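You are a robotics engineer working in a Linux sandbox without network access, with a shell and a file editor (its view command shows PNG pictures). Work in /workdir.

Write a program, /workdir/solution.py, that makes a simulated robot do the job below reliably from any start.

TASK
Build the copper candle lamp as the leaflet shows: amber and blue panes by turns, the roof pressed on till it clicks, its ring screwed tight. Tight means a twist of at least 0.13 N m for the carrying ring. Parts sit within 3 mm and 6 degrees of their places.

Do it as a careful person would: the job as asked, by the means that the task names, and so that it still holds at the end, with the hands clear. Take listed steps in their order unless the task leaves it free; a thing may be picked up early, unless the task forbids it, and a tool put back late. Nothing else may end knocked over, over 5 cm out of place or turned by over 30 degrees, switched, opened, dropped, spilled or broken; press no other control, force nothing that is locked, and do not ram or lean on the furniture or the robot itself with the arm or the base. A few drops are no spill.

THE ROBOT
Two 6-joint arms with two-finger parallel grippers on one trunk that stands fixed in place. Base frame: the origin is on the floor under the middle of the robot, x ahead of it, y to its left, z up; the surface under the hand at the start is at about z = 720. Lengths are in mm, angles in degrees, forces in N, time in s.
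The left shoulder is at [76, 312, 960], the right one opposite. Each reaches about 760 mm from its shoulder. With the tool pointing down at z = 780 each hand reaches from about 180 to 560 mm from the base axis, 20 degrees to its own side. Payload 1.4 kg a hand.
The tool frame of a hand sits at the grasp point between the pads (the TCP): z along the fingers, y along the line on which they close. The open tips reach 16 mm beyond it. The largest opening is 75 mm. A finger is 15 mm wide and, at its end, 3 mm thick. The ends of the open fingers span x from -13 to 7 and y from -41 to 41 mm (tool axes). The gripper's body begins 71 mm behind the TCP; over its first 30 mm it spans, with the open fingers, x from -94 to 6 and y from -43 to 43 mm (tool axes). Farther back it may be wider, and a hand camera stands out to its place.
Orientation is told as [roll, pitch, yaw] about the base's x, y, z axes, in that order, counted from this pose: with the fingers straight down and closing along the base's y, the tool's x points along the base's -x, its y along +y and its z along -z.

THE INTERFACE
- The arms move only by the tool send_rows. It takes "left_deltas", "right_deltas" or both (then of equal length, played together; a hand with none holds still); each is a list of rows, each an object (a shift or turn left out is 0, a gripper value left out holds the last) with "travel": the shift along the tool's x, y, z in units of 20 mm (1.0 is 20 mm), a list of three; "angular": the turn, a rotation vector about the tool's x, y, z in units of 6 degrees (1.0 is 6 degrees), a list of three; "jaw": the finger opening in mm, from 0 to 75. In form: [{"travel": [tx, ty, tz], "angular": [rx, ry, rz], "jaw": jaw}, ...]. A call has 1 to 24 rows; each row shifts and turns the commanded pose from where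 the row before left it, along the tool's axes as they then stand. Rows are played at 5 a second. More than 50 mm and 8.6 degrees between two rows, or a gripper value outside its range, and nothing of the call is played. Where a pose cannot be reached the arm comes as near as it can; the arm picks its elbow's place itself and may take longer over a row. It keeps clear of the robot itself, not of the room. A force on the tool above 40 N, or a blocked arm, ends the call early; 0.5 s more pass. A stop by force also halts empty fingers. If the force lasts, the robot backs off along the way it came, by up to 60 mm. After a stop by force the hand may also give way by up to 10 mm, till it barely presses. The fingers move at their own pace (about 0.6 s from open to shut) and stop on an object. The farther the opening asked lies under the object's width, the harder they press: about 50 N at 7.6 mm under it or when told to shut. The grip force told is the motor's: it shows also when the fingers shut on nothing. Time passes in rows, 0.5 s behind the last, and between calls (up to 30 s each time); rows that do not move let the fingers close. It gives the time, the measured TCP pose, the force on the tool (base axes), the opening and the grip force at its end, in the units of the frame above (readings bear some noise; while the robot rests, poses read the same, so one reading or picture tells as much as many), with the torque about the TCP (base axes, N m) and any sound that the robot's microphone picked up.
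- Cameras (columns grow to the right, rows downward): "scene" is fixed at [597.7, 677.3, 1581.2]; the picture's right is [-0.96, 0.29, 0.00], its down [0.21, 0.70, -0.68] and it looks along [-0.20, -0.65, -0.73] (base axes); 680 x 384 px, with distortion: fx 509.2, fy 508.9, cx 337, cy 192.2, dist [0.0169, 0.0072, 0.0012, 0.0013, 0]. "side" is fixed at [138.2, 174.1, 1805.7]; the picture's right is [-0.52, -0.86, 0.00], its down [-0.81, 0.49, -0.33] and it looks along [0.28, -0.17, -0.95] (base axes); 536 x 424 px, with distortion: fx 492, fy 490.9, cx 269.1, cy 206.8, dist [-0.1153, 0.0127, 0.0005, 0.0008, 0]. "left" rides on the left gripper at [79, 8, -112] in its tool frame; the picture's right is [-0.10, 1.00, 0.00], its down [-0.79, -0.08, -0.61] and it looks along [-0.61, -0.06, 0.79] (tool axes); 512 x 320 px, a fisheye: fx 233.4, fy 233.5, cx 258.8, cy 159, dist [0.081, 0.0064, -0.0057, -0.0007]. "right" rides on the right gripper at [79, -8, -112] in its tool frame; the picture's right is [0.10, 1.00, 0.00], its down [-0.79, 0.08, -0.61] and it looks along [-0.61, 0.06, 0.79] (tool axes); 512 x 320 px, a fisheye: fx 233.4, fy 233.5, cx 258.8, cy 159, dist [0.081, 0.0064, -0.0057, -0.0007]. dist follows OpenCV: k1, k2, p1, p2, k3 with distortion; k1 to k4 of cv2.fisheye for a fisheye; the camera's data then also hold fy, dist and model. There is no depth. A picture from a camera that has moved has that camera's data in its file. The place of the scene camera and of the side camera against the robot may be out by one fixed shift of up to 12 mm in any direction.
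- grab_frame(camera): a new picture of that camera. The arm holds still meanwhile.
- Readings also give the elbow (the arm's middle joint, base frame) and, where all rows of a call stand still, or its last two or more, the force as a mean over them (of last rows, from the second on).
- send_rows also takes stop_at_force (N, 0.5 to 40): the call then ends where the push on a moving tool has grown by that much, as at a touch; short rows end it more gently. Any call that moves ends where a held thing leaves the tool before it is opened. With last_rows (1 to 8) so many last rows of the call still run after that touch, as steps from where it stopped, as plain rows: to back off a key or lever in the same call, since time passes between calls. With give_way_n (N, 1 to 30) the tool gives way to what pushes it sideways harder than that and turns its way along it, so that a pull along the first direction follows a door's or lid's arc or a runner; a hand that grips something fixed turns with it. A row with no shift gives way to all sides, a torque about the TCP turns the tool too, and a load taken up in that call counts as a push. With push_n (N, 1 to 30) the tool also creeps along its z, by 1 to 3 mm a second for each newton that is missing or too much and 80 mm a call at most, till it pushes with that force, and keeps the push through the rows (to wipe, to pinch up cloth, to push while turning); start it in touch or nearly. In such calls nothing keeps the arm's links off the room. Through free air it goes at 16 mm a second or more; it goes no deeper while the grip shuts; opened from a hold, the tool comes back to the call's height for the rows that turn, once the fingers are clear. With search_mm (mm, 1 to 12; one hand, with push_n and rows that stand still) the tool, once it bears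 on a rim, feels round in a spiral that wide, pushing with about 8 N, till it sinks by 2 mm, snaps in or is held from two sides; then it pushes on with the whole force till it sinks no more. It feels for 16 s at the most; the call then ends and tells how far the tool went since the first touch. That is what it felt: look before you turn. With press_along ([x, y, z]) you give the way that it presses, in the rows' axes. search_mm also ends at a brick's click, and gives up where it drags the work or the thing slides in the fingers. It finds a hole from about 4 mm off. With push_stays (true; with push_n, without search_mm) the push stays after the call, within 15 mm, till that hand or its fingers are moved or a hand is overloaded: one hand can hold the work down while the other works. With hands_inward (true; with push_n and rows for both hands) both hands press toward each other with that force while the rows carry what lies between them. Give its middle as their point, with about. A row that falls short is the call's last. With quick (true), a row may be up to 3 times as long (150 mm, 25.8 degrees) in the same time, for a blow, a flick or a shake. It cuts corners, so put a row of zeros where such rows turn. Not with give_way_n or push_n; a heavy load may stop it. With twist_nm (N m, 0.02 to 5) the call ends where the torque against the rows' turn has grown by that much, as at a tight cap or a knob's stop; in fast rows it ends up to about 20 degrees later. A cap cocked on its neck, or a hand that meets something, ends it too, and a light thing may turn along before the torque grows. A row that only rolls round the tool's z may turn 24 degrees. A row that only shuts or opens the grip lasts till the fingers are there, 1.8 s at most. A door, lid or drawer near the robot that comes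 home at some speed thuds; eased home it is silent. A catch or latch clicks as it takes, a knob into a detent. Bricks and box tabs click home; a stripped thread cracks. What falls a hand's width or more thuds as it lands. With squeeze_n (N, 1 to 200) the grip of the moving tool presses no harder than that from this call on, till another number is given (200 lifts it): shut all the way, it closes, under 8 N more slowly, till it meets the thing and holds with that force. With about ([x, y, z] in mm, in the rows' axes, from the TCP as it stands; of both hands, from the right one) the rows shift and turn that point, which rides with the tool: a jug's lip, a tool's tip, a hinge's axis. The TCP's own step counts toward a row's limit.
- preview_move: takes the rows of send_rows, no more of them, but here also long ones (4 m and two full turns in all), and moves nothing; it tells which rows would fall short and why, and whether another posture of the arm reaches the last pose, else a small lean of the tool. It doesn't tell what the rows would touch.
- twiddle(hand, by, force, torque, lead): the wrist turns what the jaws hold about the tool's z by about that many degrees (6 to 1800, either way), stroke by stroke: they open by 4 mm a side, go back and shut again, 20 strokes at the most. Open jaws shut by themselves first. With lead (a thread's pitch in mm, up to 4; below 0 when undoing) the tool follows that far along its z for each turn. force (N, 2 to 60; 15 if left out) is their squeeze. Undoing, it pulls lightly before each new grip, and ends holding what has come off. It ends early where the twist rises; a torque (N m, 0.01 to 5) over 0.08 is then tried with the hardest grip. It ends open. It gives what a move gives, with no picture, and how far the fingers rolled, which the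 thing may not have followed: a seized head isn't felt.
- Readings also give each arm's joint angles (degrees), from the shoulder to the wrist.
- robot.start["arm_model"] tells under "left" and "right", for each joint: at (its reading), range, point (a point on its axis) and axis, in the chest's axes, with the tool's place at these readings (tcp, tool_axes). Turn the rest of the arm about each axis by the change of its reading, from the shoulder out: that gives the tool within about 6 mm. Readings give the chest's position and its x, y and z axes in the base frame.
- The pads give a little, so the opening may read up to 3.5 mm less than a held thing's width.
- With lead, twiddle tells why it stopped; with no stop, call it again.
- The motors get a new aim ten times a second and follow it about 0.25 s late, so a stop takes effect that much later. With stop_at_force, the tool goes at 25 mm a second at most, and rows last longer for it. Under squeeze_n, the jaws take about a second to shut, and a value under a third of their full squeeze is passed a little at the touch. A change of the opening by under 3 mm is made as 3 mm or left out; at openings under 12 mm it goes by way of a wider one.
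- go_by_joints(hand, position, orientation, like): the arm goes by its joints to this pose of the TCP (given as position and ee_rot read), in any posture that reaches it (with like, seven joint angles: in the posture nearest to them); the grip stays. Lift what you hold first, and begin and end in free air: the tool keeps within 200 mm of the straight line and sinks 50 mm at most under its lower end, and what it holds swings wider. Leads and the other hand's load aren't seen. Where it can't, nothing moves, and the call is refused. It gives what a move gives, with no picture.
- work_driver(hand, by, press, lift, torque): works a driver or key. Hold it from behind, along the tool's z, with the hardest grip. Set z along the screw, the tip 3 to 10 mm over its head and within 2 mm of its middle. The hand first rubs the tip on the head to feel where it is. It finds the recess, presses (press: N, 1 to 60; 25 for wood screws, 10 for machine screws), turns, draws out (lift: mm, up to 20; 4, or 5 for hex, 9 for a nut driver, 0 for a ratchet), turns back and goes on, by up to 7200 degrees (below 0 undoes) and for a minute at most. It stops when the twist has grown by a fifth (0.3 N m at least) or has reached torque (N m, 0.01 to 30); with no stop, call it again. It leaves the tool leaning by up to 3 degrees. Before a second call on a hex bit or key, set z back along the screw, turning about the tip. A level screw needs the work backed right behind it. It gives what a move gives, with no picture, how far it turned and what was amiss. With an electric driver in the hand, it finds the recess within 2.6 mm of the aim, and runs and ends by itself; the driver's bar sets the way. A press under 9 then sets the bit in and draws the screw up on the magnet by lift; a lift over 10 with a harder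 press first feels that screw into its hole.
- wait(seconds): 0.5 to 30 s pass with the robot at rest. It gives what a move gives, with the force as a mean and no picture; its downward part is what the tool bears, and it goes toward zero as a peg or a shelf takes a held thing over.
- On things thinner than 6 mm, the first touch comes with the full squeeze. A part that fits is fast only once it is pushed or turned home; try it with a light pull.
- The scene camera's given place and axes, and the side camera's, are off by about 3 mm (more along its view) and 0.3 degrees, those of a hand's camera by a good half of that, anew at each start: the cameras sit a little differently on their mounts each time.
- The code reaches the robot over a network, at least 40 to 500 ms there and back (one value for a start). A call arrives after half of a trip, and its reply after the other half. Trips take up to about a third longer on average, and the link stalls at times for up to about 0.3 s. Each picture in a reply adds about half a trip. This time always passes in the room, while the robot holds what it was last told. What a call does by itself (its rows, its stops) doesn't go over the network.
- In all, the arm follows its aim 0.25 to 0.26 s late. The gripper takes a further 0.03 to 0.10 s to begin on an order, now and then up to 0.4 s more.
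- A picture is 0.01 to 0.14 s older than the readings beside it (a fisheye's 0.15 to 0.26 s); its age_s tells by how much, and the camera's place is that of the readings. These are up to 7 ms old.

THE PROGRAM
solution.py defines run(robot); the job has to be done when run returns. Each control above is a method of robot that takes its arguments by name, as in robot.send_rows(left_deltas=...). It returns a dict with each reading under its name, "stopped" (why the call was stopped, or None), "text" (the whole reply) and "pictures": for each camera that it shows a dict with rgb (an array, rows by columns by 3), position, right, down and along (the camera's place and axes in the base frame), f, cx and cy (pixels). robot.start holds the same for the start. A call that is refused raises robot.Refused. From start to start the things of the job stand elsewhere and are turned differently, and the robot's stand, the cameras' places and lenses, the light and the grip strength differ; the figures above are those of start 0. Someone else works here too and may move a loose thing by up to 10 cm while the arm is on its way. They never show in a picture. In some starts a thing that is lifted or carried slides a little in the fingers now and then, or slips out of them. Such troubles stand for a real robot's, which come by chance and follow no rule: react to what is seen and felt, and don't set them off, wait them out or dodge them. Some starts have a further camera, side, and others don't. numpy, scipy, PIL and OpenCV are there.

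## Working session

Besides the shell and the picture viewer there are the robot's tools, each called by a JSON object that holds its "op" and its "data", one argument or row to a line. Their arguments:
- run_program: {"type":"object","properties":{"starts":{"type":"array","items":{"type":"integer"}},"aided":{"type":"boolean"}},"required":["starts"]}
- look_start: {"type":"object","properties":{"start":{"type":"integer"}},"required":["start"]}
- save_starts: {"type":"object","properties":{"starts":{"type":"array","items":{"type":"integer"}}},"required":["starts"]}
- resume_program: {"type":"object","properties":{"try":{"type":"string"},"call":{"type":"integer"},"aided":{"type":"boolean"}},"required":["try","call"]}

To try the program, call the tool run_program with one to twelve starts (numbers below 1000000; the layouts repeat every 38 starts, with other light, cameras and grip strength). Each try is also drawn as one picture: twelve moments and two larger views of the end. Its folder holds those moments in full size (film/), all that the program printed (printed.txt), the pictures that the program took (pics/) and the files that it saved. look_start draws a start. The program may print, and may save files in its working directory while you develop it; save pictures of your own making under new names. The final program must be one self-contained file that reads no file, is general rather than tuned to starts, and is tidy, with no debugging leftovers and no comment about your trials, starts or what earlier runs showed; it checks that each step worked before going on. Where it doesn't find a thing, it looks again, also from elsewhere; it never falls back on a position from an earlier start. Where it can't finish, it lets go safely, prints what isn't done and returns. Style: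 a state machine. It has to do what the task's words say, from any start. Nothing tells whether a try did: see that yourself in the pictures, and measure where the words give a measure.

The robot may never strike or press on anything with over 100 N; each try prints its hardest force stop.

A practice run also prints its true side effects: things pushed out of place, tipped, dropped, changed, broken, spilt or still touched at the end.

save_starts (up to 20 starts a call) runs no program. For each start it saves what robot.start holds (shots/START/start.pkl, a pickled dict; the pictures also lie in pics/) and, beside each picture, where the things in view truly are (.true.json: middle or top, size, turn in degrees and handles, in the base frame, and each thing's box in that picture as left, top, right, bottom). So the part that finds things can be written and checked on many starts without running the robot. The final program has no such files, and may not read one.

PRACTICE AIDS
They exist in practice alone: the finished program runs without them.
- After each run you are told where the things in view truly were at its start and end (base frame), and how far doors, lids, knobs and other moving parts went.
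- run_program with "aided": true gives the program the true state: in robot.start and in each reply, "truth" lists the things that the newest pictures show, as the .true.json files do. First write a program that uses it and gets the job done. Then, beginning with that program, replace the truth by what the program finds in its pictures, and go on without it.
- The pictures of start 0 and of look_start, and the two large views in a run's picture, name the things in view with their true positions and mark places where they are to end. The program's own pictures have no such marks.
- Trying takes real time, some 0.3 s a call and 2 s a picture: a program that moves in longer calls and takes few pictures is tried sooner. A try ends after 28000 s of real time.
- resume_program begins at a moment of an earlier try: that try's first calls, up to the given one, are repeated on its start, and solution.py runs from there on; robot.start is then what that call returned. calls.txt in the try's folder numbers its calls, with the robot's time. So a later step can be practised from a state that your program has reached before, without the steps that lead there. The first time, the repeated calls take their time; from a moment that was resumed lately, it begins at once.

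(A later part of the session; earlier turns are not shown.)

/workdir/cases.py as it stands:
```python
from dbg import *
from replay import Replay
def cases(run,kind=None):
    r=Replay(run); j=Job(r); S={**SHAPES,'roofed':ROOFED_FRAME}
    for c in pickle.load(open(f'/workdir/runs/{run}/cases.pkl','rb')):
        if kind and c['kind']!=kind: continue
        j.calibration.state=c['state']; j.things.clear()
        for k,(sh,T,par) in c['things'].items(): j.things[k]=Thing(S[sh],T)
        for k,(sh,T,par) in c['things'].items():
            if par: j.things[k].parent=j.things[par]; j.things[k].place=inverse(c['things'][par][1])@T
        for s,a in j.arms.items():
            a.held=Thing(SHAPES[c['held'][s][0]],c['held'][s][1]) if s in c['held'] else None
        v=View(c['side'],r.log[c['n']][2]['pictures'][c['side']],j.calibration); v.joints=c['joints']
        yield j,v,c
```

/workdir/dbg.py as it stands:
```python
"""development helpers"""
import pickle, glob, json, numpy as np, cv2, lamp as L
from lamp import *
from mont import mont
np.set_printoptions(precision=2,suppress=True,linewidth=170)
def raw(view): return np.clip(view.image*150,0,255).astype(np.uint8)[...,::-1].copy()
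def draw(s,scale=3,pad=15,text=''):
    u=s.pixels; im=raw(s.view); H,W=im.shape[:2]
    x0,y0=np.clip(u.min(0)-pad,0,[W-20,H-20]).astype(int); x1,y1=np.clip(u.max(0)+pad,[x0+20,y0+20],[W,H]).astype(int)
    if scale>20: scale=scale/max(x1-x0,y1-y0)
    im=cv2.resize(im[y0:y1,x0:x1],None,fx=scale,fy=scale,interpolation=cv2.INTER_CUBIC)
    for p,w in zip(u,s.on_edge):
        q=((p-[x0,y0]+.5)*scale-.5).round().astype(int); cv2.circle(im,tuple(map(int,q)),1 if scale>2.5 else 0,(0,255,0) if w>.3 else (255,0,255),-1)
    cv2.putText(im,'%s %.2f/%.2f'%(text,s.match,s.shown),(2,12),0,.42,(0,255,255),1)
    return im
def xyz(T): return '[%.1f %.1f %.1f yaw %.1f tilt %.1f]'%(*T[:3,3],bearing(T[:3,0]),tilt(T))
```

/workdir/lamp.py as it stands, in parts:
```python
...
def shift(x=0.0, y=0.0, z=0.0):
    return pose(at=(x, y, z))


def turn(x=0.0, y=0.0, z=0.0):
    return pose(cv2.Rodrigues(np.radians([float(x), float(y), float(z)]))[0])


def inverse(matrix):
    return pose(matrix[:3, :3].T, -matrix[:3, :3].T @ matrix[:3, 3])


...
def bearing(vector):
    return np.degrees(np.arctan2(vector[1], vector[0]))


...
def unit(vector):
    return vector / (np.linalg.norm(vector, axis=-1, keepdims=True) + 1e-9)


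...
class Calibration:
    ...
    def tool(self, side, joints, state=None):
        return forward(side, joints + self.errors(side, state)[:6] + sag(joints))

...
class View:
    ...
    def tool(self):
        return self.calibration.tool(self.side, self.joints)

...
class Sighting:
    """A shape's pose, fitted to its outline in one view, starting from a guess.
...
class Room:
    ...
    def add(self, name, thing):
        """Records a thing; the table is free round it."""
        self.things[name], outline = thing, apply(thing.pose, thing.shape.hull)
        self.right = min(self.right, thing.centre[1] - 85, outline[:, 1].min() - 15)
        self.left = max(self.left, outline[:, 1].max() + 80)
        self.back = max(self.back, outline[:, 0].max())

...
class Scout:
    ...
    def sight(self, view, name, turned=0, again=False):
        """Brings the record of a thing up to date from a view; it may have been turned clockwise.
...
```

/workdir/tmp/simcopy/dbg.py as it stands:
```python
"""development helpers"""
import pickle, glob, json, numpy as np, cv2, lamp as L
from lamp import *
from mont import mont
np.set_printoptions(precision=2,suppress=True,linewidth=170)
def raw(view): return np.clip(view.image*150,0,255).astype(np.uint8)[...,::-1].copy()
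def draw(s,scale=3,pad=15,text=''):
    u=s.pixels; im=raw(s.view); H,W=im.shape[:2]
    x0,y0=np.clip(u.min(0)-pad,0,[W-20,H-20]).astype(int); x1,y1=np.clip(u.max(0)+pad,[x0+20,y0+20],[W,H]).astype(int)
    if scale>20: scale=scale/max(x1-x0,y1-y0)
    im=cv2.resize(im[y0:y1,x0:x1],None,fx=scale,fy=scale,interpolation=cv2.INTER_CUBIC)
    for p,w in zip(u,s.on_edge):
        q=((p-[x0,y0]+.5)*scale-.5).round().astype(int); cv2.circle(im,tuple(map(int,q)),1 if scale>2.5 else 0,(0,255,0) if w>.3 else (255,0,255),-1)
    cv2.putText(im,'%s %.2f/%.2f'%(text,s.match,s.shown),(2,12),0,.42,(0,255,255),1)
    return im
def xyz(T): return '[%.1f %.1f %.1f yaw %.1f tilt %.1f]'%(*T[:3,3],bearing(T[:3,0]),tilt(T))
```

View /workdir/tmp/m.png

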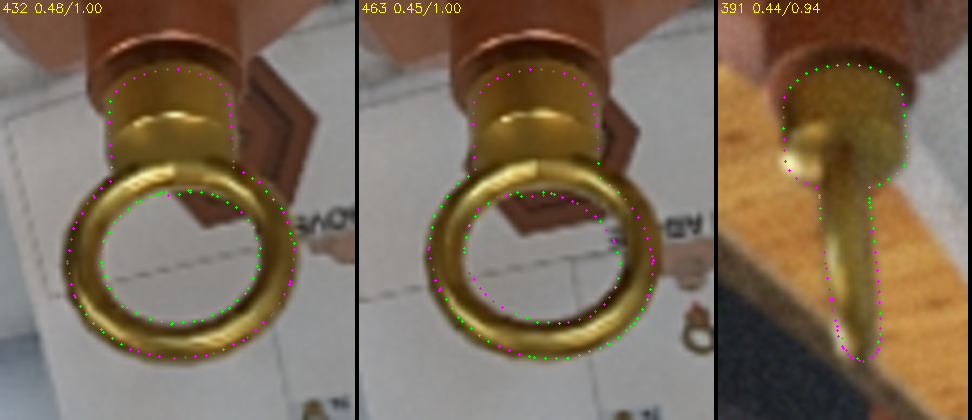

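```bash
cd /workdir; cat > t93.py <<'E'
from cases import *
import sys
for s in map(int,sys.argv[1:]):
    out=[]
    for j,v,c in cases(f'044_start{s}','sight'):
        if c['name']=='frame' and 'ring' in j.things and j.things['ring'].parent is j.things['frame']:
            try: q=j.scout.sight(v,'frame',c['turned'])
            except Lost: continue
            lamp=q.pose
            g=inverse(lamp)@j.things['ring'].pose
            G=lamp@shift(z=g[2,3])@turn(z=bearing(g[:3,0]))
            a=Sighting(v,RING,G,ON_STUD,(5,4,3,2,2))
            b=Sighting(v,RING,G,(0.3,0.3,6,3,3,2),(6,5,4,3,2,2))
            d=(b.pose-lamp)[:3,3]; x=unit(v.tool[:3,0]*[1,1,0])
            out.append((c['n'],a.match,b.match,d@x,d@np.cross(UP,x),d[2],(a.pose-lamp)[2,3]))
    o=np.array(out)
    print(s,len(o),'match tight min %.2f med %.2f | loose min %.2f med %.2f | dx'%(o[:,1].min(),np.median(o[:,1]),o[:,2].min(),np.median(o[:,2])),np.percentile(o[:,3],[0,50,100]).round(1),'dy',np.percentile(o[:,4],[0,50,100]).round(1),'z',o[[0,len(o)//2,-1],5].round(1),o[[0,len(o)//2,-1],6].round(1))
    for r in o[(o[:,1]<.55)]: print('    ',r.round(2))
E
python3 t93.py 76 77 78 79 80 81 > tmp/a.txt & python3 t93.py 82 83 84 85 86 87 > tmp/b.txt; wait; cat tmp/a.txt tmp/b.txt
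```

```text
76 37 match tight min 0.20 med 0.82 | loose min 0.21 med 0.81 | dx [-1.6 -0.1  3.9] dy [-0.6  0.1  0.7] z [198.7 196.4 193.8] [196.9 195.6 193.3]
     [567.     0.2    0.21   2.23  -0.38 198.73 196.88]
     [578.     0.23   0.26  -0.91  -0.05 196.84 196.6 ]
     [700.     0.51   0.54   1.3   -0.19 193.79 193.35]
77 37 match tight min 0.20 med 0.83 | loose min 0.18 med 0.85 | dx [-1.   0.4  3.7] dy [-1.3 -0.8 -0.5] z [196.5 194.8 194.8] [196.5 195.2 194. ]
     [523.     0.2    0.18  -0.96  -1.07 196.46 196.49]
     [534.     0.28   0.3   -0.04  -0.7  196.63 196.61]
     [567.     0.25   0.24   0.66  -0.51 196.41 195.9 ]
     [578.     0.3    0.3    0.15  -0.55 195.78 195.79]
     [656.     0.5    0.53   0.68  -1.25 194.85 193.96]
78 37 match tight min 0.19 med 0.77 | loose min 0.21 med 0.79 | dx [-2.  -0.1  1.3] dy [-1.   0.5  0.9] z [198.2 195.6 194.2] [197.5 195.5 192.9]
     [440.     0.51   0.49   1.35  -0.84 198.21 197.47]
     [517.     0.19   0.23  -0.45  -0.97 195.57 195.44]
     [561.     0.21   0.21  -0.91  -0.58 194.36 194.06]
79 41 match tight min 0.23 med 0.78 | loose min 0.21 med 0.81 | dx [0.1 1.1 8.6] dy [-1.6  0.1  1.3] z [197.1 197.5 194.3] [196.9 195.3 194.1]
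     [432.     0.48   0.69   5.34  -0.85 200.36 197.4 ]
     [460.     0.23   0.21   1.76   1.14 197.79 196.62]
     [463.     0.36   0.84   8.62  -1.15 201.69 197.35]
     [580.     0.48   0.45   0.11   0.03 194.28 194.13]
80 37 match tight min 0.24 med 0.83 | loose min 0.24 med 0.83 | dx [-1.4  0.2  2.7] dy [-1.2 -0.5 -0.2] z [197.1 195.4 194.8] [196.8 195.4 194.4]
     [440.     0.24   0.24   0.89  -0.68 197.11 196.78]
     [451.     0.32   0.33   0.12  -0.5  196.62 196.31]
     [573.     0.52   0.65   0.54  -1.09 194.82 194.39]
81 38 match tight min 0.22 med 0.75 | loose min 0.18 med 0.78 | dx [-1.   0.5  3.3] dy [-1.1 -0.4 -0. ] z [196.9 195.5 193.6] [196.4 195.  193. ]
     [391.     0.44   0.48   0.58  -0.52 196.86 196.37]
     [441.     0.55   0.58   0.17  -1.12 195.74 195.42]
     [496.     0.28   0.28   0.96  -0.29 194.72 194.1 ]
     [507.     0.22   0.18   0.23  -0.43 194.15 193.68]
     [518.     0.5    0.57   2.14  -0.56 195.78 194.4 ]
82 37 match tight min 0.19 med 0.79 | loose min 0.19 med 0.80 | dx [-1.4  0.1  3. ] dy [-0.7 -0.2  0.3] z [197.  196.1 193.8] [196.5 195.6 193.7]
     [454.     0.19   0.21   1.4   -0.21 197.68 196.58]
     [476.     0.2    0.2    0.8   -0.16 196.85 196.22]
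     [509.     0.27   0.28  -1.    -0.19 194.26 194.69]
     [520.     0.2    0.19   0.77  -0.09 195.55 194.95]
     [553.     0.24   0.28  -1.24  -0.26 193.27 193.85]
     [565.     0.37   0.39  -0.36  -0.03 193.84 193.7 ]
83 49 match tight min 0.14 med 0.82 | loose min 0.13 med 0.82 | dx [-1.6  0.   2.6] dy [-1.1  0.1  1.6] z [197.7 196.2 193.7] [197.1 195.8 192.7]
     [592.     0.31   0.31  -0.9   -1.03 195.08 195.06]
     [680.     0.14   0.13   0.74  -0.91 194.98 194.48]
     [715.     0.29   0.51   1.11  -0.47 193.72 192.65]
84 37 match tight min 0.21 med 0.81 | loose min 0.22 med 0.83 | dx [-2.2  0.   1.7] dy [-1.6  0.2  0.6] z [196.8 195.8 194.7] [196.5 195.5 194.1]
     [461.     0.32   0.3   -1.31  -1.45 195.12 194.79]
     [472.     0.21   0.22   0.42  -1.21 195.67 195.82]
85 37 match tight min 0.20 med 0.82 | loose min 0.21 med 0.82 | dx [-1.7 -0.4  2.1] dy [-1.4 -0.4  0.3] z [197.  196.9 194.7] [196.9 195.8 194.5]
     [378.     0.2    0.21   0.28  -1.43 196.95 196.9 ]
     [400.     0.22   0.23   1.05  -1.13 197.22 196.68]
     [411.     0.3    0.32  -0.06  -1.16 195.86 195.83]
     [433.     0.34   0.3   -0.38  -0.57 195.08 194.44]
86 37 match tight min 0.19 med 0.81 | loose min 0.21 med 0.81 | dx [-1.4  0.6  1.5] dy [-0.4  0.2  0.6] z [198.3 195.9 194.8] [197.1 195.5 194.1]
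     [383.     0.19   0.25   1.25  -0.43 198.28 197.15]
     [394.     0.35   0.33  -1.42  -0.08 195.86 195.98]
     [416.     0.28   0.29   0.49  -0.27 196.69 195.89]
     [460.     0.31   0.32  -0.68  -0.13 194.57 194.87]
     [471.     0.21   0.22   0.62  -0.09 195.28 194.75]
     [493.     0.19   0.21   0.79  -0.03 194.91 194.23]
     [516.     0.54   0.59   0.75   0.09 194.79 194.14]
87 37 match tight min 0.27 med 0.80 | loose min 0.28 med 0.81 | dx [-1.8  0.1  3.1] dy [-1.4 -0.1  0.6] z [197.2 197.1 194.2] [196.5 195.5 193.8]
     [428.     0.29   0.29   0.93  -1.12 196.84 196.24]
     [450.     0.27   0.28  -0.12  -1.4  195.55 195.32]
     [528.     0.48   0.55   1.03  -0.63 194.19 193.75]
```

```bash
cd /workdir; cat build.sh; cat src/a_geometry.py; sed -n 60,100p src/b_shapes.py; sed -n 160,210p src/b_shapes.py
```

```text
#!/bin/bash
cd /workdir; cat src/[a-z]_*.py > lamp.py
"""Builds the copper candle lamp: frame, holder, candle, panes, roof, carrying ring.

The parts are found and measured by fitting their outlines to the hand cameras' pictures.
Every look at the frame also refines the arms' calibration.  Lengths are in mm, angles in
degrees; poses are 4 x 4 matrices in the base frame unless their name says otherwise.
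"""
import collections
import copy
import itertools
import re

import cv2
import numpy as np
from scipy.spatial.distance import cdist
from scipy.spatial.transform import Rotation

TABLE = 720.0
UP = np.array([0.0, 0.0, 1.0])


class Trouble(Exception):
    """A step did not go as it should."""


class Lost(Trouble):
    """A thing is not where it was thought to be."""

    def __init__(self, name):
        super().__init__(f"the {name} is not where it was")
        self.name = name


class Awkward(Trouble):
    """A part has to be set down and taken anew."""


# ---------------------------------------------------------------- geometry

def pose(rotation=None, at=(0, 0, 0)):
    matrix = np.eye(4)
    if rotation is not None:
        matrix[:3, :3] = rotation
    matrix[:3, 3] = at
    return matrix


def shift(x=0.0, y=0.0, z=0.0):
    return pose(at=(x, y, z))


def turn(x=0.0, y=0.0, z=0.0):
    return pose(cv2.Rodrigues(np.radians([float(x), float(y), float(z)]))[0])


def inverse(matrix):
    return pose(matrix[:3, :3].T, -matrix[:3, :3].T @ matrix[:3, 3])


def apply(matrix, points):
    return np.asarray(points, float) @ matrix[:3, :3].T + matrix[:3, 3]


def turn_vector(matrix):
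    return Rotation.from_matrix(matrix[:3, :3]).as_rotvec(degrees=True)


def turn_about(point, vector):
    return shift(*point) @ turn(*vector) @ shift(*-np.asarray(point, float))


def gap(a, b):
    """Distance and angle between two poses."""
    cosine = (np.sum(a[:3, :3] * b[:3, :3]) - 1) / 2
    return np.linalg.norm(a[:3, 3] - b[:3, 3]), np.degrees(np.arccos(np.clip(cosine, -1, 1)))


def between(a, b, share):
    rotation = a @ turn(*turn_vector(inverse(a) @ b) * share)
    return pose(rotation[:3, :3], a[:3, 3] + share * (b[:3, 3] - a[:3, 3]))


def bearing(vector):
    return np.degrees(np.arctan2(vector[1], vector[0]))


def tilt(matrix):
    return np.degrees(np.arccos(np.clip(matrix[2, 2], -1, 1)))


def wrap(angle, period=360.0):
    return (angle + period / 2) % period - period / 2


def unit(vector):
    return vector / (np.linalg.norm(vector, axis=-1, keepdims=True) + 1e-9)


def ramp(value, zero, one):
    return np.clip((value - zero) / (one - zero), 0, 1)


def tool_pose(at, yaw, lean):
    """Fingers down, then leant so that they point toward the bearing yaw."""
    return shift(*at) @ turn(z=yaw) @ turn(y=180 - lean)


# ---------------------------------------------------------------- arm kinematics

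SHOULDER = {"left": np.array([60.0, 300.0, 960.0]), "right": np.array([60.0, -300.0, 960.0])}
SHOULDER_OFFSET, UPPER_ARM, FOREARM, FOREARM_BEND, WRIST_LINK = 20.0, 264.0, 252.25, 13.76, 74.0
WRIST_IN_TOOL = np.array([-44.0, 0.0, -166.3])
HEADING_PLAY = 0.13
JOINT_LOW = np.array([-148.0, -88.0, 24.0, -88.0, -88.0, -118.0])
JOINT_HIGH = np.array([148.0, 118.0, 175.0, 88.0, 88.0, 118.0])


def arm_chain(side, joints):
    """Shoulder, elbow and both wrist points, and the tool's pose."""
    heading, upper, elbow, pitch, sideways, roll = np.radians(joints)
    out = np.array([np.cos(heading), np.sin(heading), 0.0])
    across = np.array([-out[1], out[0], 0.0])
    slope = upper + elbow + pitch
    angles = np.array([np.pi / 2, upper, upper + elbow - np.radians(FOREARM_BEND), slope])
    ways = np.outer(np.sin(angles), out) + np.outer(np.cos(angles), UP)
    lengths = np.array([[SHOULDER_OFFSET], [UPPER_ARM], [FOREARM], [WRIST_LINK]])
    points = SHOULDER[side] + np.cumsum(lengths * ways, axis=0)
    z = np.cos(sideways) * ways[3] + np.sin(sideways) * across
    x0 = np.cos(slope) * out - np.sin(slope) * UP
    y0 = np.cos(sideways) * across - np.sin(sideways) * ways[3]
    axes = np.array([np.cos(roll) * x0 + np.sin(roll) * y0, np.cos(roll) * y0 - np.sin(roll) * x0, z]).T
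    return points, pose(axes, points[3] - axes @ WRIST_IN_TOOL)


def forward(side, joints):
    return arm_chain(side, joints)[1]


def solve_joints(side, tool):
    """Joint angles for a tool pose; a pose out of reach gives a straight elbow."""
    wrist = apply(tool, WRIST_IN_TOOL) - SHOULDER[side]
    heading = np.arctan2(wrist[1], wrist[0])
    out = np.array([np.cos(heading), np.sin(heading), 0.0])
    across = np.array([-out[1], out[0], 0.0])
    x, z = tool[:3, 0], tool[:3, 2]
    slope = np.arctan2(z @ out, z[2]) % (2 * np.pi)
    sideways = np.arcsin(np.clip(z @ across, -1, 1))
    far = wrist @ out - SHOULDER_OFFSET - WRIST_LINK * np.sin(slope)
    high = wrist[2] - WRIST_LINK * np.cos(slope)
    span = np.hypot(far, high)
    cosine = (UPPER_ARM ** 2 + span ** 2 - FOREARM ** 2) / (2 * UPPER_ARM * span)
    upper = np.arctan2(far, high) - np.arccos(np.clip(cosine, -1, 1))
    fore = np.arctan2(far - UPPER_ARM * np.sin(upper), high - UPPER_ARM * np.cos(upper))
    elbow = fore - upper + np.radians(FOREARM_BEND)
    x0 = np.cos(slope) * out - np.sin(slope) * UP
    y0 = np.cos(sideways) * across - np.sin(sideways) * (np.sin(slope) * out + np.cos(slope) * UP)
    return np.degrees([heading, upper, elbow, slope - upper - elbow, sideways, np.arctan2(x @ y0, x @ x0)])


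def joint_margin(joints):
    return min((joints - JOINT_LOW).min(), (JOINT_HIGH - joints).min())


def sag(joints):
    """How far the wrist joints yield under the hand's own weight."""
    slope, sideways = np.radians([joints[1:4].sum(), joints[4]])
    return np.array([0, 0, 0, 1.1 * np.sin(slope), -1.0 * np.sin(sideways), 0])


def read_pose(reply, side):
    axes = Rotation.from_euler("xyz", reply[side + "_ee_rot"], degrees=True).as_matrix()
    return pose(axes @ np.diag([-1.0, 1.0, -1.0]), reply[side + "_position"])


def picture_pose(picture):
    u, _, vt = np.linalg.svd(np.array([picture["right"], picture["down"], picture["along"]]).T)
    return pose(u @ vt, picture["position"])


class Calibration:
    """Kalman filter over each arm's joint offsets and camera mount, and the frame's place."""

    ARM_SPREAD = [0.5, 0.7, 0.7, 2.8, 0.7, 2.6, 0.2, 0.2, 0.2, 1.2, 1.2, 1.5]
    ARM_NOISE = [0.2, 0.2, 0.2, 0.9, 0.9, 0.9]
    FIRST = {"left": 0, "right": 12}
    PLACE = slice(24, 27)

    def __init__(self, start):
        self.state, self.known = np.zeros(27), set()
        self.covariance = np.diag(np.square(self.ARM_SPREAD * 2 + [100.0] * 3))
        self.given_mount = {side: inverse(read_pose(start, side)) @ picture_pose(start["pictures"][side])
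                            for side in SHOULDER}

    def errors(self, side, state=None):
        return (self.state if state is None else state)[self.FIRST[side]:][:12]

    def tool(self, side, joints, state=None):
        return forward(side, joints + self.errors(side, state)[:6] + sag(joints))

    def joints_for(self, side, tool):
        joints = solve_joints(side, tool) - self.errors(side)[:6]
        return joints - sag(joints)

    def mount(self, side, state=None):
        errors = self.errors(side, state)
        return shift(*errors[9:]) @ self.given_mount[side] @ turn(*errors[6:9])

    def frame(self, state=None):
        x, y, yaw = (self.state if state is None else state)[self.PLACE]
        return shift(x, y, TABLE) @ turn(z=yaw)

    def loosen_frame(self, spread, new_pose=None):
        self.covariance[self.PLACE, self.PLACE] += np.eye(3) * spread ** 2
        if new_pose is not None:
            self.state[self.PLACE] = new_pose[0, 3], new_pose[1, 3], bearing(new_pose[:3, 0])

    def learn(self, view, sighting):
        """Takes in a free fit of the frame; tells whether it agreed with what is known."""
        seen = inverse(view.camera) @ sighting.pose
        seen = seen @ turn(z=60 * round((self.state[26] - bearing(sighting.pose[:3, 0])) / 60))
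        middle = FRAME.centre

        def misfit(state):
            placed = self.tool(view.side, view.joints, state) @ self.mount(view.side, state) @ seen
            frame = self.frame(state)
            return np.r_[turn_vector(placed @ inverse(frame)), apply(placed, middle) - apply(frame, middle)]

        lever = np.eye(6)
        lever[3:, :3] = np.cross(np.eye(3), apply(sighting.pose, middle) - view.tool[:3, 3]).T * np.pi / 180
        noise = sighting.covariance + lever @ np.diag(np.square(self.ARM_NOISE)) @ lever.T
        state = self.state
        for _ in range(2):
            residual = misfit(state)
            slope = np.array([misfit(state + step) - residual for step in np.eye(27) * 1e-3]).T * 1e3
            surprise = residual + slope @ (self.state - state)
            weight = np.linalg.inv(slope @ self.covariance @ slope.T + noise)
            gain = self.covariance @ slope.T @ weight
            state = self.state - gain @ surprise
        if surprise @ weight @ surprise > 40:
            return False
        self.state = state
        self.known.add(view.side)
        self.covariance -= gain @ slope @ self.covariance
        return True




# ---------------------------------------------------------------- shapes of the parts

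def disc(radius, z, corners=24):
    angles = np.arange(corners) * 2 * np.pi / corners
    return np.c_[radius * np.cos(angles), radius * np.sin(angles), np.full(corners, z)]


def lathed(*profile):
    return np.vstack([disc(radius, z) for radius, z in profile])


def hexagonal(*profile):
    return np.vstack([disc(apothem / np.cos(np.pi / 6), z, 6) for apothem, z in profile])


def lattice(xs, ys, zs):
    return np.array(list(itertools.product(xs, ys, zs)), float)


def cylinder(radius, low, high, x=0.0, y=0.0):
    return [x, y, (low + high) / 2, 0, 0, (high - low) / 2, radius]


def block(xs, ys, zs):
    return [*np.mean([xs, ys, zs], axis=1), *np.ptp([xs, ys, zs], axis=1) / 2, 0]


def solid_distances(local, solids):
    """Signed distances of points (solid, point, xyz) to boxes with rounded upright edges."""
    beyond = np.abs(local - solids[:, None, :3]) - solids[:, None, 3:6]
    x, y, z = beyond[..., 0], beyond[..., 1], beyond[..., 2]
    flat = np.hypot(np.maximum(x, 0), np.maximum(y, 0)) + np.minimum(np.maximum(x, y), 0) - solids[:, None, 6]
    return np.hypot(np.maximum(flat, 0), np.maximum(z, 0)) + np.minimum(np.maximum(flat, z), 0)


class Shape:
    """A part as convex pieces (for its outline) and as solids (for keeping clear of it).

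    rests are the ways in which it can lie on the table, each with its period in yaw.
def ring_shape():
    def circle(radius, corners):
        return apply(shift(z=EYE_CENTRE) @ turn(x=90), disc(radius, 0, corners))

    wire = apply(shift(x=EYE_RADIUS) @ turn(x=90), disc(EYE_WIRE, 0, 10))
    link = np.vstack([wire, apply(turn(z=20), wire)])
    pieces = [lathed((10.7, 0), (10.7, COLLAR_HEIGHT))]
    pieces += [apply(shift(z=EYE_CENTRE) @ turn(x=90) @ turn(z=20 * k), link) for k in range(18)]
    solids = [cylinder(11, 0, COLLAR_HEIGHT), block((-19, 19), (-3, 3), (COLLAR_HEIGHT, 50))]
    lying = shift(z=13) @ turn(x=102.5)
    core = [circle(EYE_RADIUS, 12), disc(6, 3, 4), disc(6, 9, 4)]
    halo = [circle(5, 6), circle(27, 12)[:7], lattice((-19, 19), (0,), (0, 6)), lattice((-6, 6), (0,), (-10,))]
    return Shape(brass, pieces, solids, [(lying, 360), (STANDING, 180)], core, halo)


def pane_shape(colour):
    half = PANE_WIDTH / 2
    sheet = lattice((-1.5, 1.5), (-half, half), (0, PANE_HEIGHT))
    lying = shift(z=1.5) @ turn(y=90)
    core = [lattice((0,), (-23, 0, 23), (4, 26, 49, 72, 94))]
    halo = [lattice((0,), (-31, 31), (4, 26, 49, 72, 94)), lattice((0,), (-23, 0, 23), (-5, 103))]
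    shape = Shape(colour, [sheet], [block((-1.5, 1.5), (-half, half), (0, PANE_HEIGHT))], [(lying, 180)], core, halo)
    shape.hull = lattice((0,), np.linspace(-half, half, 5), np.linspace(0, PANE_HEIGHT, 6))
    return shape


FRAME, ROOF, HOLDER, CANDLE, RING = frame_shape(), roof_shape(), holder_shape(), candle_shape(), ring_shape()
ROOFED_FRAME = Shape(copper, FRAME.pieces + [piece + ROOF_SEAT * UP for piece in ROOF.pieces],
                     np.vstack([FRAME.solids, ROOF.solids + np.eye(7)[2] * ROOF_SEAT]), FRAME.rests,
                     [FRAME.core, ROOF.core + ROOF_SEAT * UP], [disc(92, 0, 18), ROOF.halo + ROOF_SEAT * UP])
CUP_RIM = Shape(brass, [disc(15, HOLDER_HEIGHT, 36)], [])
PANE = {"amber": pane_shape(amber), "blue": pane_shape(blue)}
RACK = Shape(None, [lattice((-70, 70), (-85, 85), (0, RACK_TOP))], [block((-70, 70), (-85, 85), (0, RACK_TOP))])
RACK_SLOTS = {f"{colour} pane {row + 2}": shift(50 * row, 43 * side * (1 if row else -1), RACK_FLOOR)
              for colour, side in (("amber", -1), ("blue", 1)) for row in (-1, 0, 1)}


def filled_rack_shape(slots):
    """The rack is recognised by the blue panes in it."""
    sheet = lattice((-1.5, 1.5), (-PANE_WIDTH / 2, PANE_WIDTH / 2), (RACK_TOP - RACK_FLOOR, PANE_HEIGHT))
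    core = lattice((0,), (-21, 0, 21), (24, 48, 72, 90))
    halo = np.vstack([lattice((0,), (-33, 33), (24, 48, 72, 90)), lattice((0,), (-21, 0, 21), (106,))])
    pieces, cores, halos = ([apply(slot, points) for slot in slots] for points in (sheet, core, halo))
    return Shape(blue, pieces, [], [(STANDING, 360)], cores, halos)


SHAPES = {"frame": FRAME, "roof": ROOF, "holder": HOLDER, "candle": CANDLE, "ring": RING, "rack": RACK,
          **{name: PANE[name.split()[0]] for name in RACK_SLOTS}}
```

```bash
cd /workdir; sed -n 75,320p src/f_plan.py; awk 'length>130' lamp.py | wc -l; awk '{ if (length>m) m=length } END {print m}' lamp.py
```

```text
    return max([Plan(), *plans], key=lambda plan: plan.rating)


def handling_of(thing):
    return (LYING if thing.lying else HANDLING)[thing.shape]


def drop_height(shape, hand):
    """How high over its seat a part is let go: a pane as low as the fingertips stay above the posts."""
    return POST_TOP + 7 - apply(hand, TIP)[2] if shape in PANE.values() else 0


def comfort(arm, tools, free_space):
    """How well an arm passes through some poses, from 0 to 1; below zero if it can't."""
    joints = [arm.joints_for(tool) for tool in tools]
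    margin = min(joint_margin(each) for each in joints) - 1
    if margin < 0:
        return margin
    room = np.min([free_space(each) for each in joints]) - 1
    if room < 0:
        return room
    untried = 1 - 0.8 * max(map(arm.shuns, tools))
    return untried * np.sqrt(min(margin, 25) / 25 * min(room, 12) / 12) * np.cos(np.radians(joints[0][5]) / 3)


class Planner:
    """Chooses arms, grips and places."""

    def __init__(self, job):
        self.arms, self.room, self.things = list(job.arms.values()), job.room, job.room.things

    def rate_pick(self, arm, name):
        """A function that rates a grip on a thing where it stands."""
        thing = self.things[name]
        handling = handling_of(thing)
        free_space, when_shut = (arm.gauge(opening, ignore=(name,), alone=True) for opening in (handling.gape, handling.width - 4))

        def rate(grip):
            tool = thing.pose @ grip
            rating = comfort(arm, [tool, tool @ STANDOFF, shift(z=handling.lift) @ tool], free_space)
            return rating if rating > 0 and when_shut(arm.joints_for(tool)).min() > 0 else 0
        return rate

    def rate_place(self, arm, name):
        """A function that rates a grip and a seat for putting a part in."""
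        frame, shape = self.things["frame"].pose, SHAPES[name]
        handling = HANDLING[shape]
        free_space, known = arm.gauge(handling.width + 8, ignore=(name,), alone=True), {}

        def rate(grip, seat):
            hand = seat @ grip
            key = tuple(np.round(hand, 2).ravel())
            if key not in known:
                moves = [shift(z=z) for z in np.linspace(drop_height(shape, hand), handling.hover, 4)]
                if shape is RING:
                    moves += [turn(z=-share * FIRST_STROKE) for share in (0.5, 1)]
                between_posts = shape in (HOLDER, CANDLE) and abs(wrap(bearing(hand[:3, 1]), 60)) > 8
                known[key] = 0 if between_posts else max(comfort(arm, [frame @ move @ hand for move in moves], free_space), 0)
            return known[key]
        return rate

    def picks(self, name):
        """All the ways of picking a thing up."""
        grips = handling_of(self.things[name]).grips
        plans = [Plan(rating, name, arm, grip) for arm in self.arms
                 for grip, rating in zip(grips, map(self.rate_pick(arm, name), grips))]
        return [plan for plan in plans if plan.rating > 0]

    def fitting(self, name, seats):
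        """The best way of taking a part to one of its seats."""
        rates = {arm: self.rate_place(arm, name) for arm in self.arms}

        def placing(arm, grip):
            return max(rates[arm](grip, seat) for seat in seats)

        if not self.things[name].lying:
            return best_of(plan._replace(rating=plan.rating * placing(plan.arm, plan.grip), seats=seats) for plan in self.picks(name))
        ends = (STANDING, PANE_FLIP) if name in RACK_SLOTS else (STANDING,)
        takes = {arm: [Plan(placing(arm, grip), name, arm, end @ grip) for grip in HANDLING[SHAPES[name]].grips for end in ends]
                 for arm in self.arms}
        plans = [plan._replace(rating=plan.rating * best_of(takes[plan.arm.other]).rating) for plan in self.picks(name)]
        for plan in sorted(plans, key=lambda plan: -plan.rating):
            meeting = self.meeting(plan, takes[plan.arm.other])
            if meeting:
                return plan._replace(seats=seats, meeting=meeting)
        return Plan()

    def meeting(self, pick, takes):
        """The giver's pose and the taker's grip for passing a part from hand to hand; None if there are none."""
        giver, taker = pick.arm, pick.arm.other
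        gapes = LYING[SHAPES[pick.name]].gape, HANDLING[SHAPES[pick.name]].gape
        hand = hand_spheres(pick.grip, gapes[0])
        takes = [take for take in takes if take.rating > 0 and spheres_apart(hand, hand_spheres(take.grip, gapes[1])) > 4]
        inward, choices = -np.sign(SHOULDER[giver.side][1]), []
        for *at, yaw, lean, roll in MEETINGS if takes else ():
            tool = tool_pose(at, inward * yaw, lean) @ turn(z=roll)
            margin = min(giver.margin(tool, tool @ STANDOFF), 25)
            for take in takes if margin > 8 else ():
                other = tool @ inverse(pick.grip) @ take.grip
                score = take.rating * min(margin, taker.margin(other, other @ STANDOFF) - 3) * (1300 - at[2])
                choices.append((score, tool, other, take.grip))
        distances = self.room.gauge()
        for score, tool, other, grip in sorted(choices, key=lambda choice: -choice[0]):
            both = giver.spheres(giver.joints_for(tool), gapes[0]), taker.spheres(taker.joints_for(other), gapes[1])
            if score > 0 and spheres_apart(*both) > 3 and all((distances(centres) - radii).min() > 35 for centres, radii in both):
                return tool, grip
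        return None

    def pane(self, left):
        """The plan for the handiest pane of the colour that is due, rated by the hardest of all that are left."""
        filled = {round((bearing(self.things[name].place[:3, 3]) - 30) / 60) % 6: name for name in RACK_SLOTS if name not in left}
        orders = [list(zip(left, order)) for order in itertools.permutations(set(range(6)) - set(filled))
                  if len({(k + ("blue" in name)) % 2 for k, name in [*zip(order, left), *filled.items()]}) == 1]
        plans = {(name, k): self.fitting(name, [SLOTS[k], SLOTS[k] @ turn(z=180)]) for name, k in set().union(*orders)}
        best = max(([plans[pair] for pair in order] for order in orders), key=lambda scheme: sorted(plan.rating for plan in scheme))
        due = best_of(plan for plan in best if SHAPES.get(plan.name) is SHAPES[left[0]])
        return due._replace(rating=min(plan.rating for plan in best))

    def part(self, left):
        """The plan for the first of the parts that are left."""
        if left[0] not in RACK_SLOTS:
            return self.fitting(left[0], HANDLING[SHAPES[left[0]]].seats)
        plan = self.pane([name for name in left if name in RACK_SLOTS])
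        if self.can_slide(left) and plan.rating > 0:
            rating = min(plan.rating, self.outlook("roof"), self.outlook("ring"), 2 * HANDY)
            return plan._replace(rating=rating * 0.4 ** self.drawbacks())
        return plan

    @staticmethod
    def can_slide(left):
        """The frame is slid by a post, which the fingers can't get round once panes are in."""
        return set(RACK_SLOTS) <= set(left)

    def outlook(self, name):
        """How well the handier arm could put a part in, wherever that part now stands."""
        handling = HANDLING[SHAPES[name]]
        return max(rate(grip, seat) for rate in (self.rate_place(arm, name) for arm in self.arms)
                   for grip in handling.grips for seat in handling.seats)

    def drawbacks(self):
        """Counts one if the lamp would stand too far off for either hand to turn its ring, and one if it would block that ring."""
        frame = self.things["frame"]
        far = max(np.linalg.norm((frame.centre - shoulder)[:2]) for shoulder in SHOULDER.values()) > 535
        frame.shape = ROOFED_FRAME
        blocked = best_of(self.picks("ring")).rating < HANDY
        frame.shape = FRAME
        return int(far) + int(blocked)

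    def pressing(self):
        """The plan for pressing on the roof's knob: the wrist gives the least where the hand leans the least."""
        plan = best_of(pick._replace(rating=pick.rating * pick.grip[2, 2] ** 16) for pick in self.picks("frame"))
        if plan.arm is None:
            raise Trouble("no hand can press the roof on")
        return plan._replace(name="roof", seats=HANDLING[ROOF].seats)

    def stroke(self, snug):
        """The arm, handling, grip and angle for the next turn of the ring; a snug one would slip in a grip on its rim."""
        ring, strokes = self.things["ring"].pose, []
        for arm, handling in itertools.product(self.arms, [HANDLING[RING]] + [RING_BY_RIM] * (not snug)):
            free_space = arm.gauge(handling.gape, ignore=("ring",), alone=True)
            for grip in handling.grips:
                rating, way = 1, gap(arm.pose, ring @ grip)[0]
                for angle in range(0, 181, 15):
                    tool = ring @ turn(z=-angle) @ grip
                    rating = min(rating, comfort(arm, [tool, shift(z=handling.lift) @ tool], free_space))
                    if rating > 0 and angle >= 30:
                        strokes.append((angle * rating / (200 + way), arm, handling, grip, angle))
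        if not strokes:
            raise Trouble("no hand can turn the ring")
        return max(strokes, key=lambda stroke: stroke[0])[1:]

    # -- handier places

    def free_spots(self, shape, ignore=()):
        """Points of the table near the robot that have room for a shape, in mixed order but the cramped ones last."""
        spots = lattice(np.arange(max(self.room.front + 40, 280), 560, 20), np.arange(self.room.right + 110, 320, 20), (TABLE,))
        spots = np.random.default_rng(0).permutation(spots)
        room = self.room.gauge(ignore=("table", *ignore))(spots + 10 * UP).min(0) - np.ptp(shape.hull, axis=0)[:2].max() / 2
        return spots[room > 15][np.argsort(-np.minimum(room[room > 15], 45), kind="stable")]

    def free_place(self, arm, like, further=()):
        """A pose over a free spot, as high and as tilted as another, to which an arm can bring its part; None if there is none."""
        shape, grip, free_space = arm.held.shape, inverse(arm.held.place), arm.gauge(arm.reading("opening") + 10)
        places = [shift(*spot[:2]) @ turn(z=yaw) @ shift(*-apply(like, shape.centre)[:2]) @ like
                  for spot in self.free_spots(shape) for yaw in (0, 45, -45)]
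        return next((where for where in [*places, *further]
                     if comfort(arm, [where @ grip, shift(z=30) @ where @ grip], free_space) > 0.05), None)

    def moving(self, left):
        """A way of setting the next part down where it is handier."""
        if left[0] in RACK_SLOTS:
            return Plan()
        thing, picks = self.things[left[0]], self.picks(left[0])
        here, middle, best = thing.pose, thing.centre, Plan()
        for spot, yaw in zip(self.free_spots(thing.shape, left[:1])[:25], itertools.cycle((0, 40, -40, 80, -80))):
            thing.pose = shift(*spot[:2]) @ turn(z=yaw) @ shift(*-middle[:2]) @ here
            rates = {arm: self.rate_pick(arm, left[0]) for arm in self.arms}
            plan = best_of(pick._replace(rating=pick.rating * rates[pick.arm](pick.grip), spot=thing.pose) for pick in picks)
            if plan.rating > best.rating:
                best = best_of([best, plan._replace(rating=plan.rating * self.part(left).rating)])
            if best.rating > HANDY:
                break
        thing.pose = here
        return best

    def frame_spots(self):
        """Free places that the frame can be slid to, the handiest first."""
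        frame = self.things["frame"]
        here = frame.pose[:3, 3] * [1, 1, 0] + TABLE * UP
        others = {name: thing for name, thing in self.things.items() if frame not in (thing, thing.parent)}
        distances = solids_gauge([(thing.pose, thing.shape.solids) for thing in others.values()])
        spots = lattice(np.arange(max(self.room.front + 72, 290), 560, 8), np.arange(-200, 280, 8), (TABLE,))
        room = distances(np.linspace(here, spots, 15).reshape(-1, 3) + 10 * UP).reshape(15, -1)
        free = (room[-1] > 92) & (room.min(0) > min(86, room[0, 0] - 1))
        far = {side: np.linalg.norm((spots - shoulder)[:, :2], axis=1) for side, shoulder in SHOULDER.items()}
        cost = np.maximum(far["left"] - 400, 0) + np.maximum(far["right"] - 510, 0) + 0.1 * np.linalg.norm(spots - here, axis=1)
        for name in others.keys() & {"holder", "candle", "ring"}:
            cost += np.maximum(150 - np.linalg.norm(spots - others[name].centre, axis=1), 0)
        yaw = bearing(frame.pose[:3, 0])
        return [shift(*spot) @ turn(z=yaw + wrap(bearing(spot - SHOULDER["left"]) + 30 - yaw, 60))
                for spot in spots[free][np.argsort(cost[free])][:40:4]]

    def sliding(self, left):
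        """A way of sliding the frame to a handier place, rated by the plan for the next part from there."""
        frame, picks = self.things["frame"], self.picks("frame") if self.can_slide(left) else []
        inside = [name for name, thing in self.things.items() if frame in (thing, thing.parent)]
        free_space = {arm: arm.gauge(HANDLING[FRAME].gape, ignore=inside, alone=True) for arm in self.arms}
        here, best, blocked = frame.pose, Plan(), not self.picks(left[0])
        for spot in self.frame_spots():
            way = [between(here, spot, share) for share in (0.3, 0.6, 1)] + [shift(z=30) @ spot]
            plan = best_of(pick._replace(rating=pick.rating * comfort(pick.arm, [each @ pick.grip for each in way], free_space[pick.arm]))
                           for pick in picks)
            if plan.rating > 0:
                frame.pose = spot
                rating = self.part(left).rating or 0.04 * bool(blocked and self.picks(left[0]))
                best = best_of([best, plan._replace(rating=rating, spot=spot)])
                frame.pose = here
                if best.rating > HANDY:
                    break
        return best


16
145
```

```bash
cd /workdir; cat > tmp/unused.py <<'E'
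import ast,re,collections
src=open('/workdir/lamp.py').read(); t=ast.parse(src)
loads=collections.Counter(); defs=set(); attrs_store=set()
for n in ast.walk(t):
    if isinstance(n,ast.Name) and isinstance(n.ctx,ast.Load): loads[n.id]+=1
    if isinstance(n,ast.Attribute):
        if isinstance(n.ctx,ast.Load): loads[n.attr]+=1
        else: attrs_store.add(n.attr)
    if isinstance(n,(ast.FunctionDef,ast.ClassDef)): defs.add(n.name)
    if isinstance(n,ast.Name) and isinstance(n.ctx,ast.Store): defs.add(n.id)
    if isinstance(n,ast.arg): defs.add(n.arg)
    if isinstance(n,(ast.Import,ast.ImportFrom)): defs|={a.asname or a.name for a in n.names}
print('unused',sorted(d for d in defs|attrs_store if not loads[d]))
for f in ast.walk(t):
    if isinstance(f,ast.FunctionDef):
        st={n.id for n in ast.walk(f) if isinstance(n,ast.Name) and isinstance(n.ctx,ast.Store)}|{a.arg for a in f.args.args}
        ld={n.id for n in ast.walk(f) if isinstance(n,ast.Name) and isinstance(n.ctx,ast.Load)}
        if st-ld-{'_'}: print(f.name,st-ld-{'_'})
E
python3 tmp/unused.py; awk 'length>132 {print FILENAME": "FNR": "length}' src/*.py; grep -n "on_edge\|\.pixels\b" lamp.py | head; grep -n "^$" -A2 lamp.py | awk -F'[-:]' 'BEGIN{p=-5;c=0} /^[0-9]+:$/{ if ($1==p+1) c++; else c=1; p=$1; if (c>2) print "3 blank at",$1}'
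```

```text
unused ['_']
close_view {'self'}
src/d_motion.py: 150: 136
src/d_motion.py: 307: 133
src/d_motion.py: 366: 138
src/e_scout.py: 218: 136
src/e_scout.py: 301: 135
src/e_scout.py: 302: 141
src/f_plan.py: 151: 134
src/f_plan.py: 305: 138
src/g_work.py: 176: 145
src/g_work.py: 209: 138
516:                hull = cv2.convexHull(self.pixels(apply(to_camera @ thing.pose, piece)).astype(np.float32))
602:            pixels = view.pixels(points)
603:            flow = np.stack([view.pixels(points + step) - pixels for step in np.eye(3) * 0.01], axis=2) * 100
617:        self.pixels, self.on_edge = pixels, distinct * shown * (np.abs(offsets - slope @ step) < 1)
618:        self.shown, self.support = shown.mean(), self.on_edge.sum()
634:            sums = sums + sample(image, view.pixels(rays @ camera[:3, :3]), cv2.BORDER_CONSTANT) * (behind > front)
1211:            pixels = view.pixels(apply(inverse(view.camera), floor))
1263:                profile = sample(view.image, view.pixels(wick[:, None] + across)).mean((0, 2))
1314:        pixels = view.pixels(apply(inverse(view.camera) @ pane.pose, points)).reshape(19, -1, 2)
```

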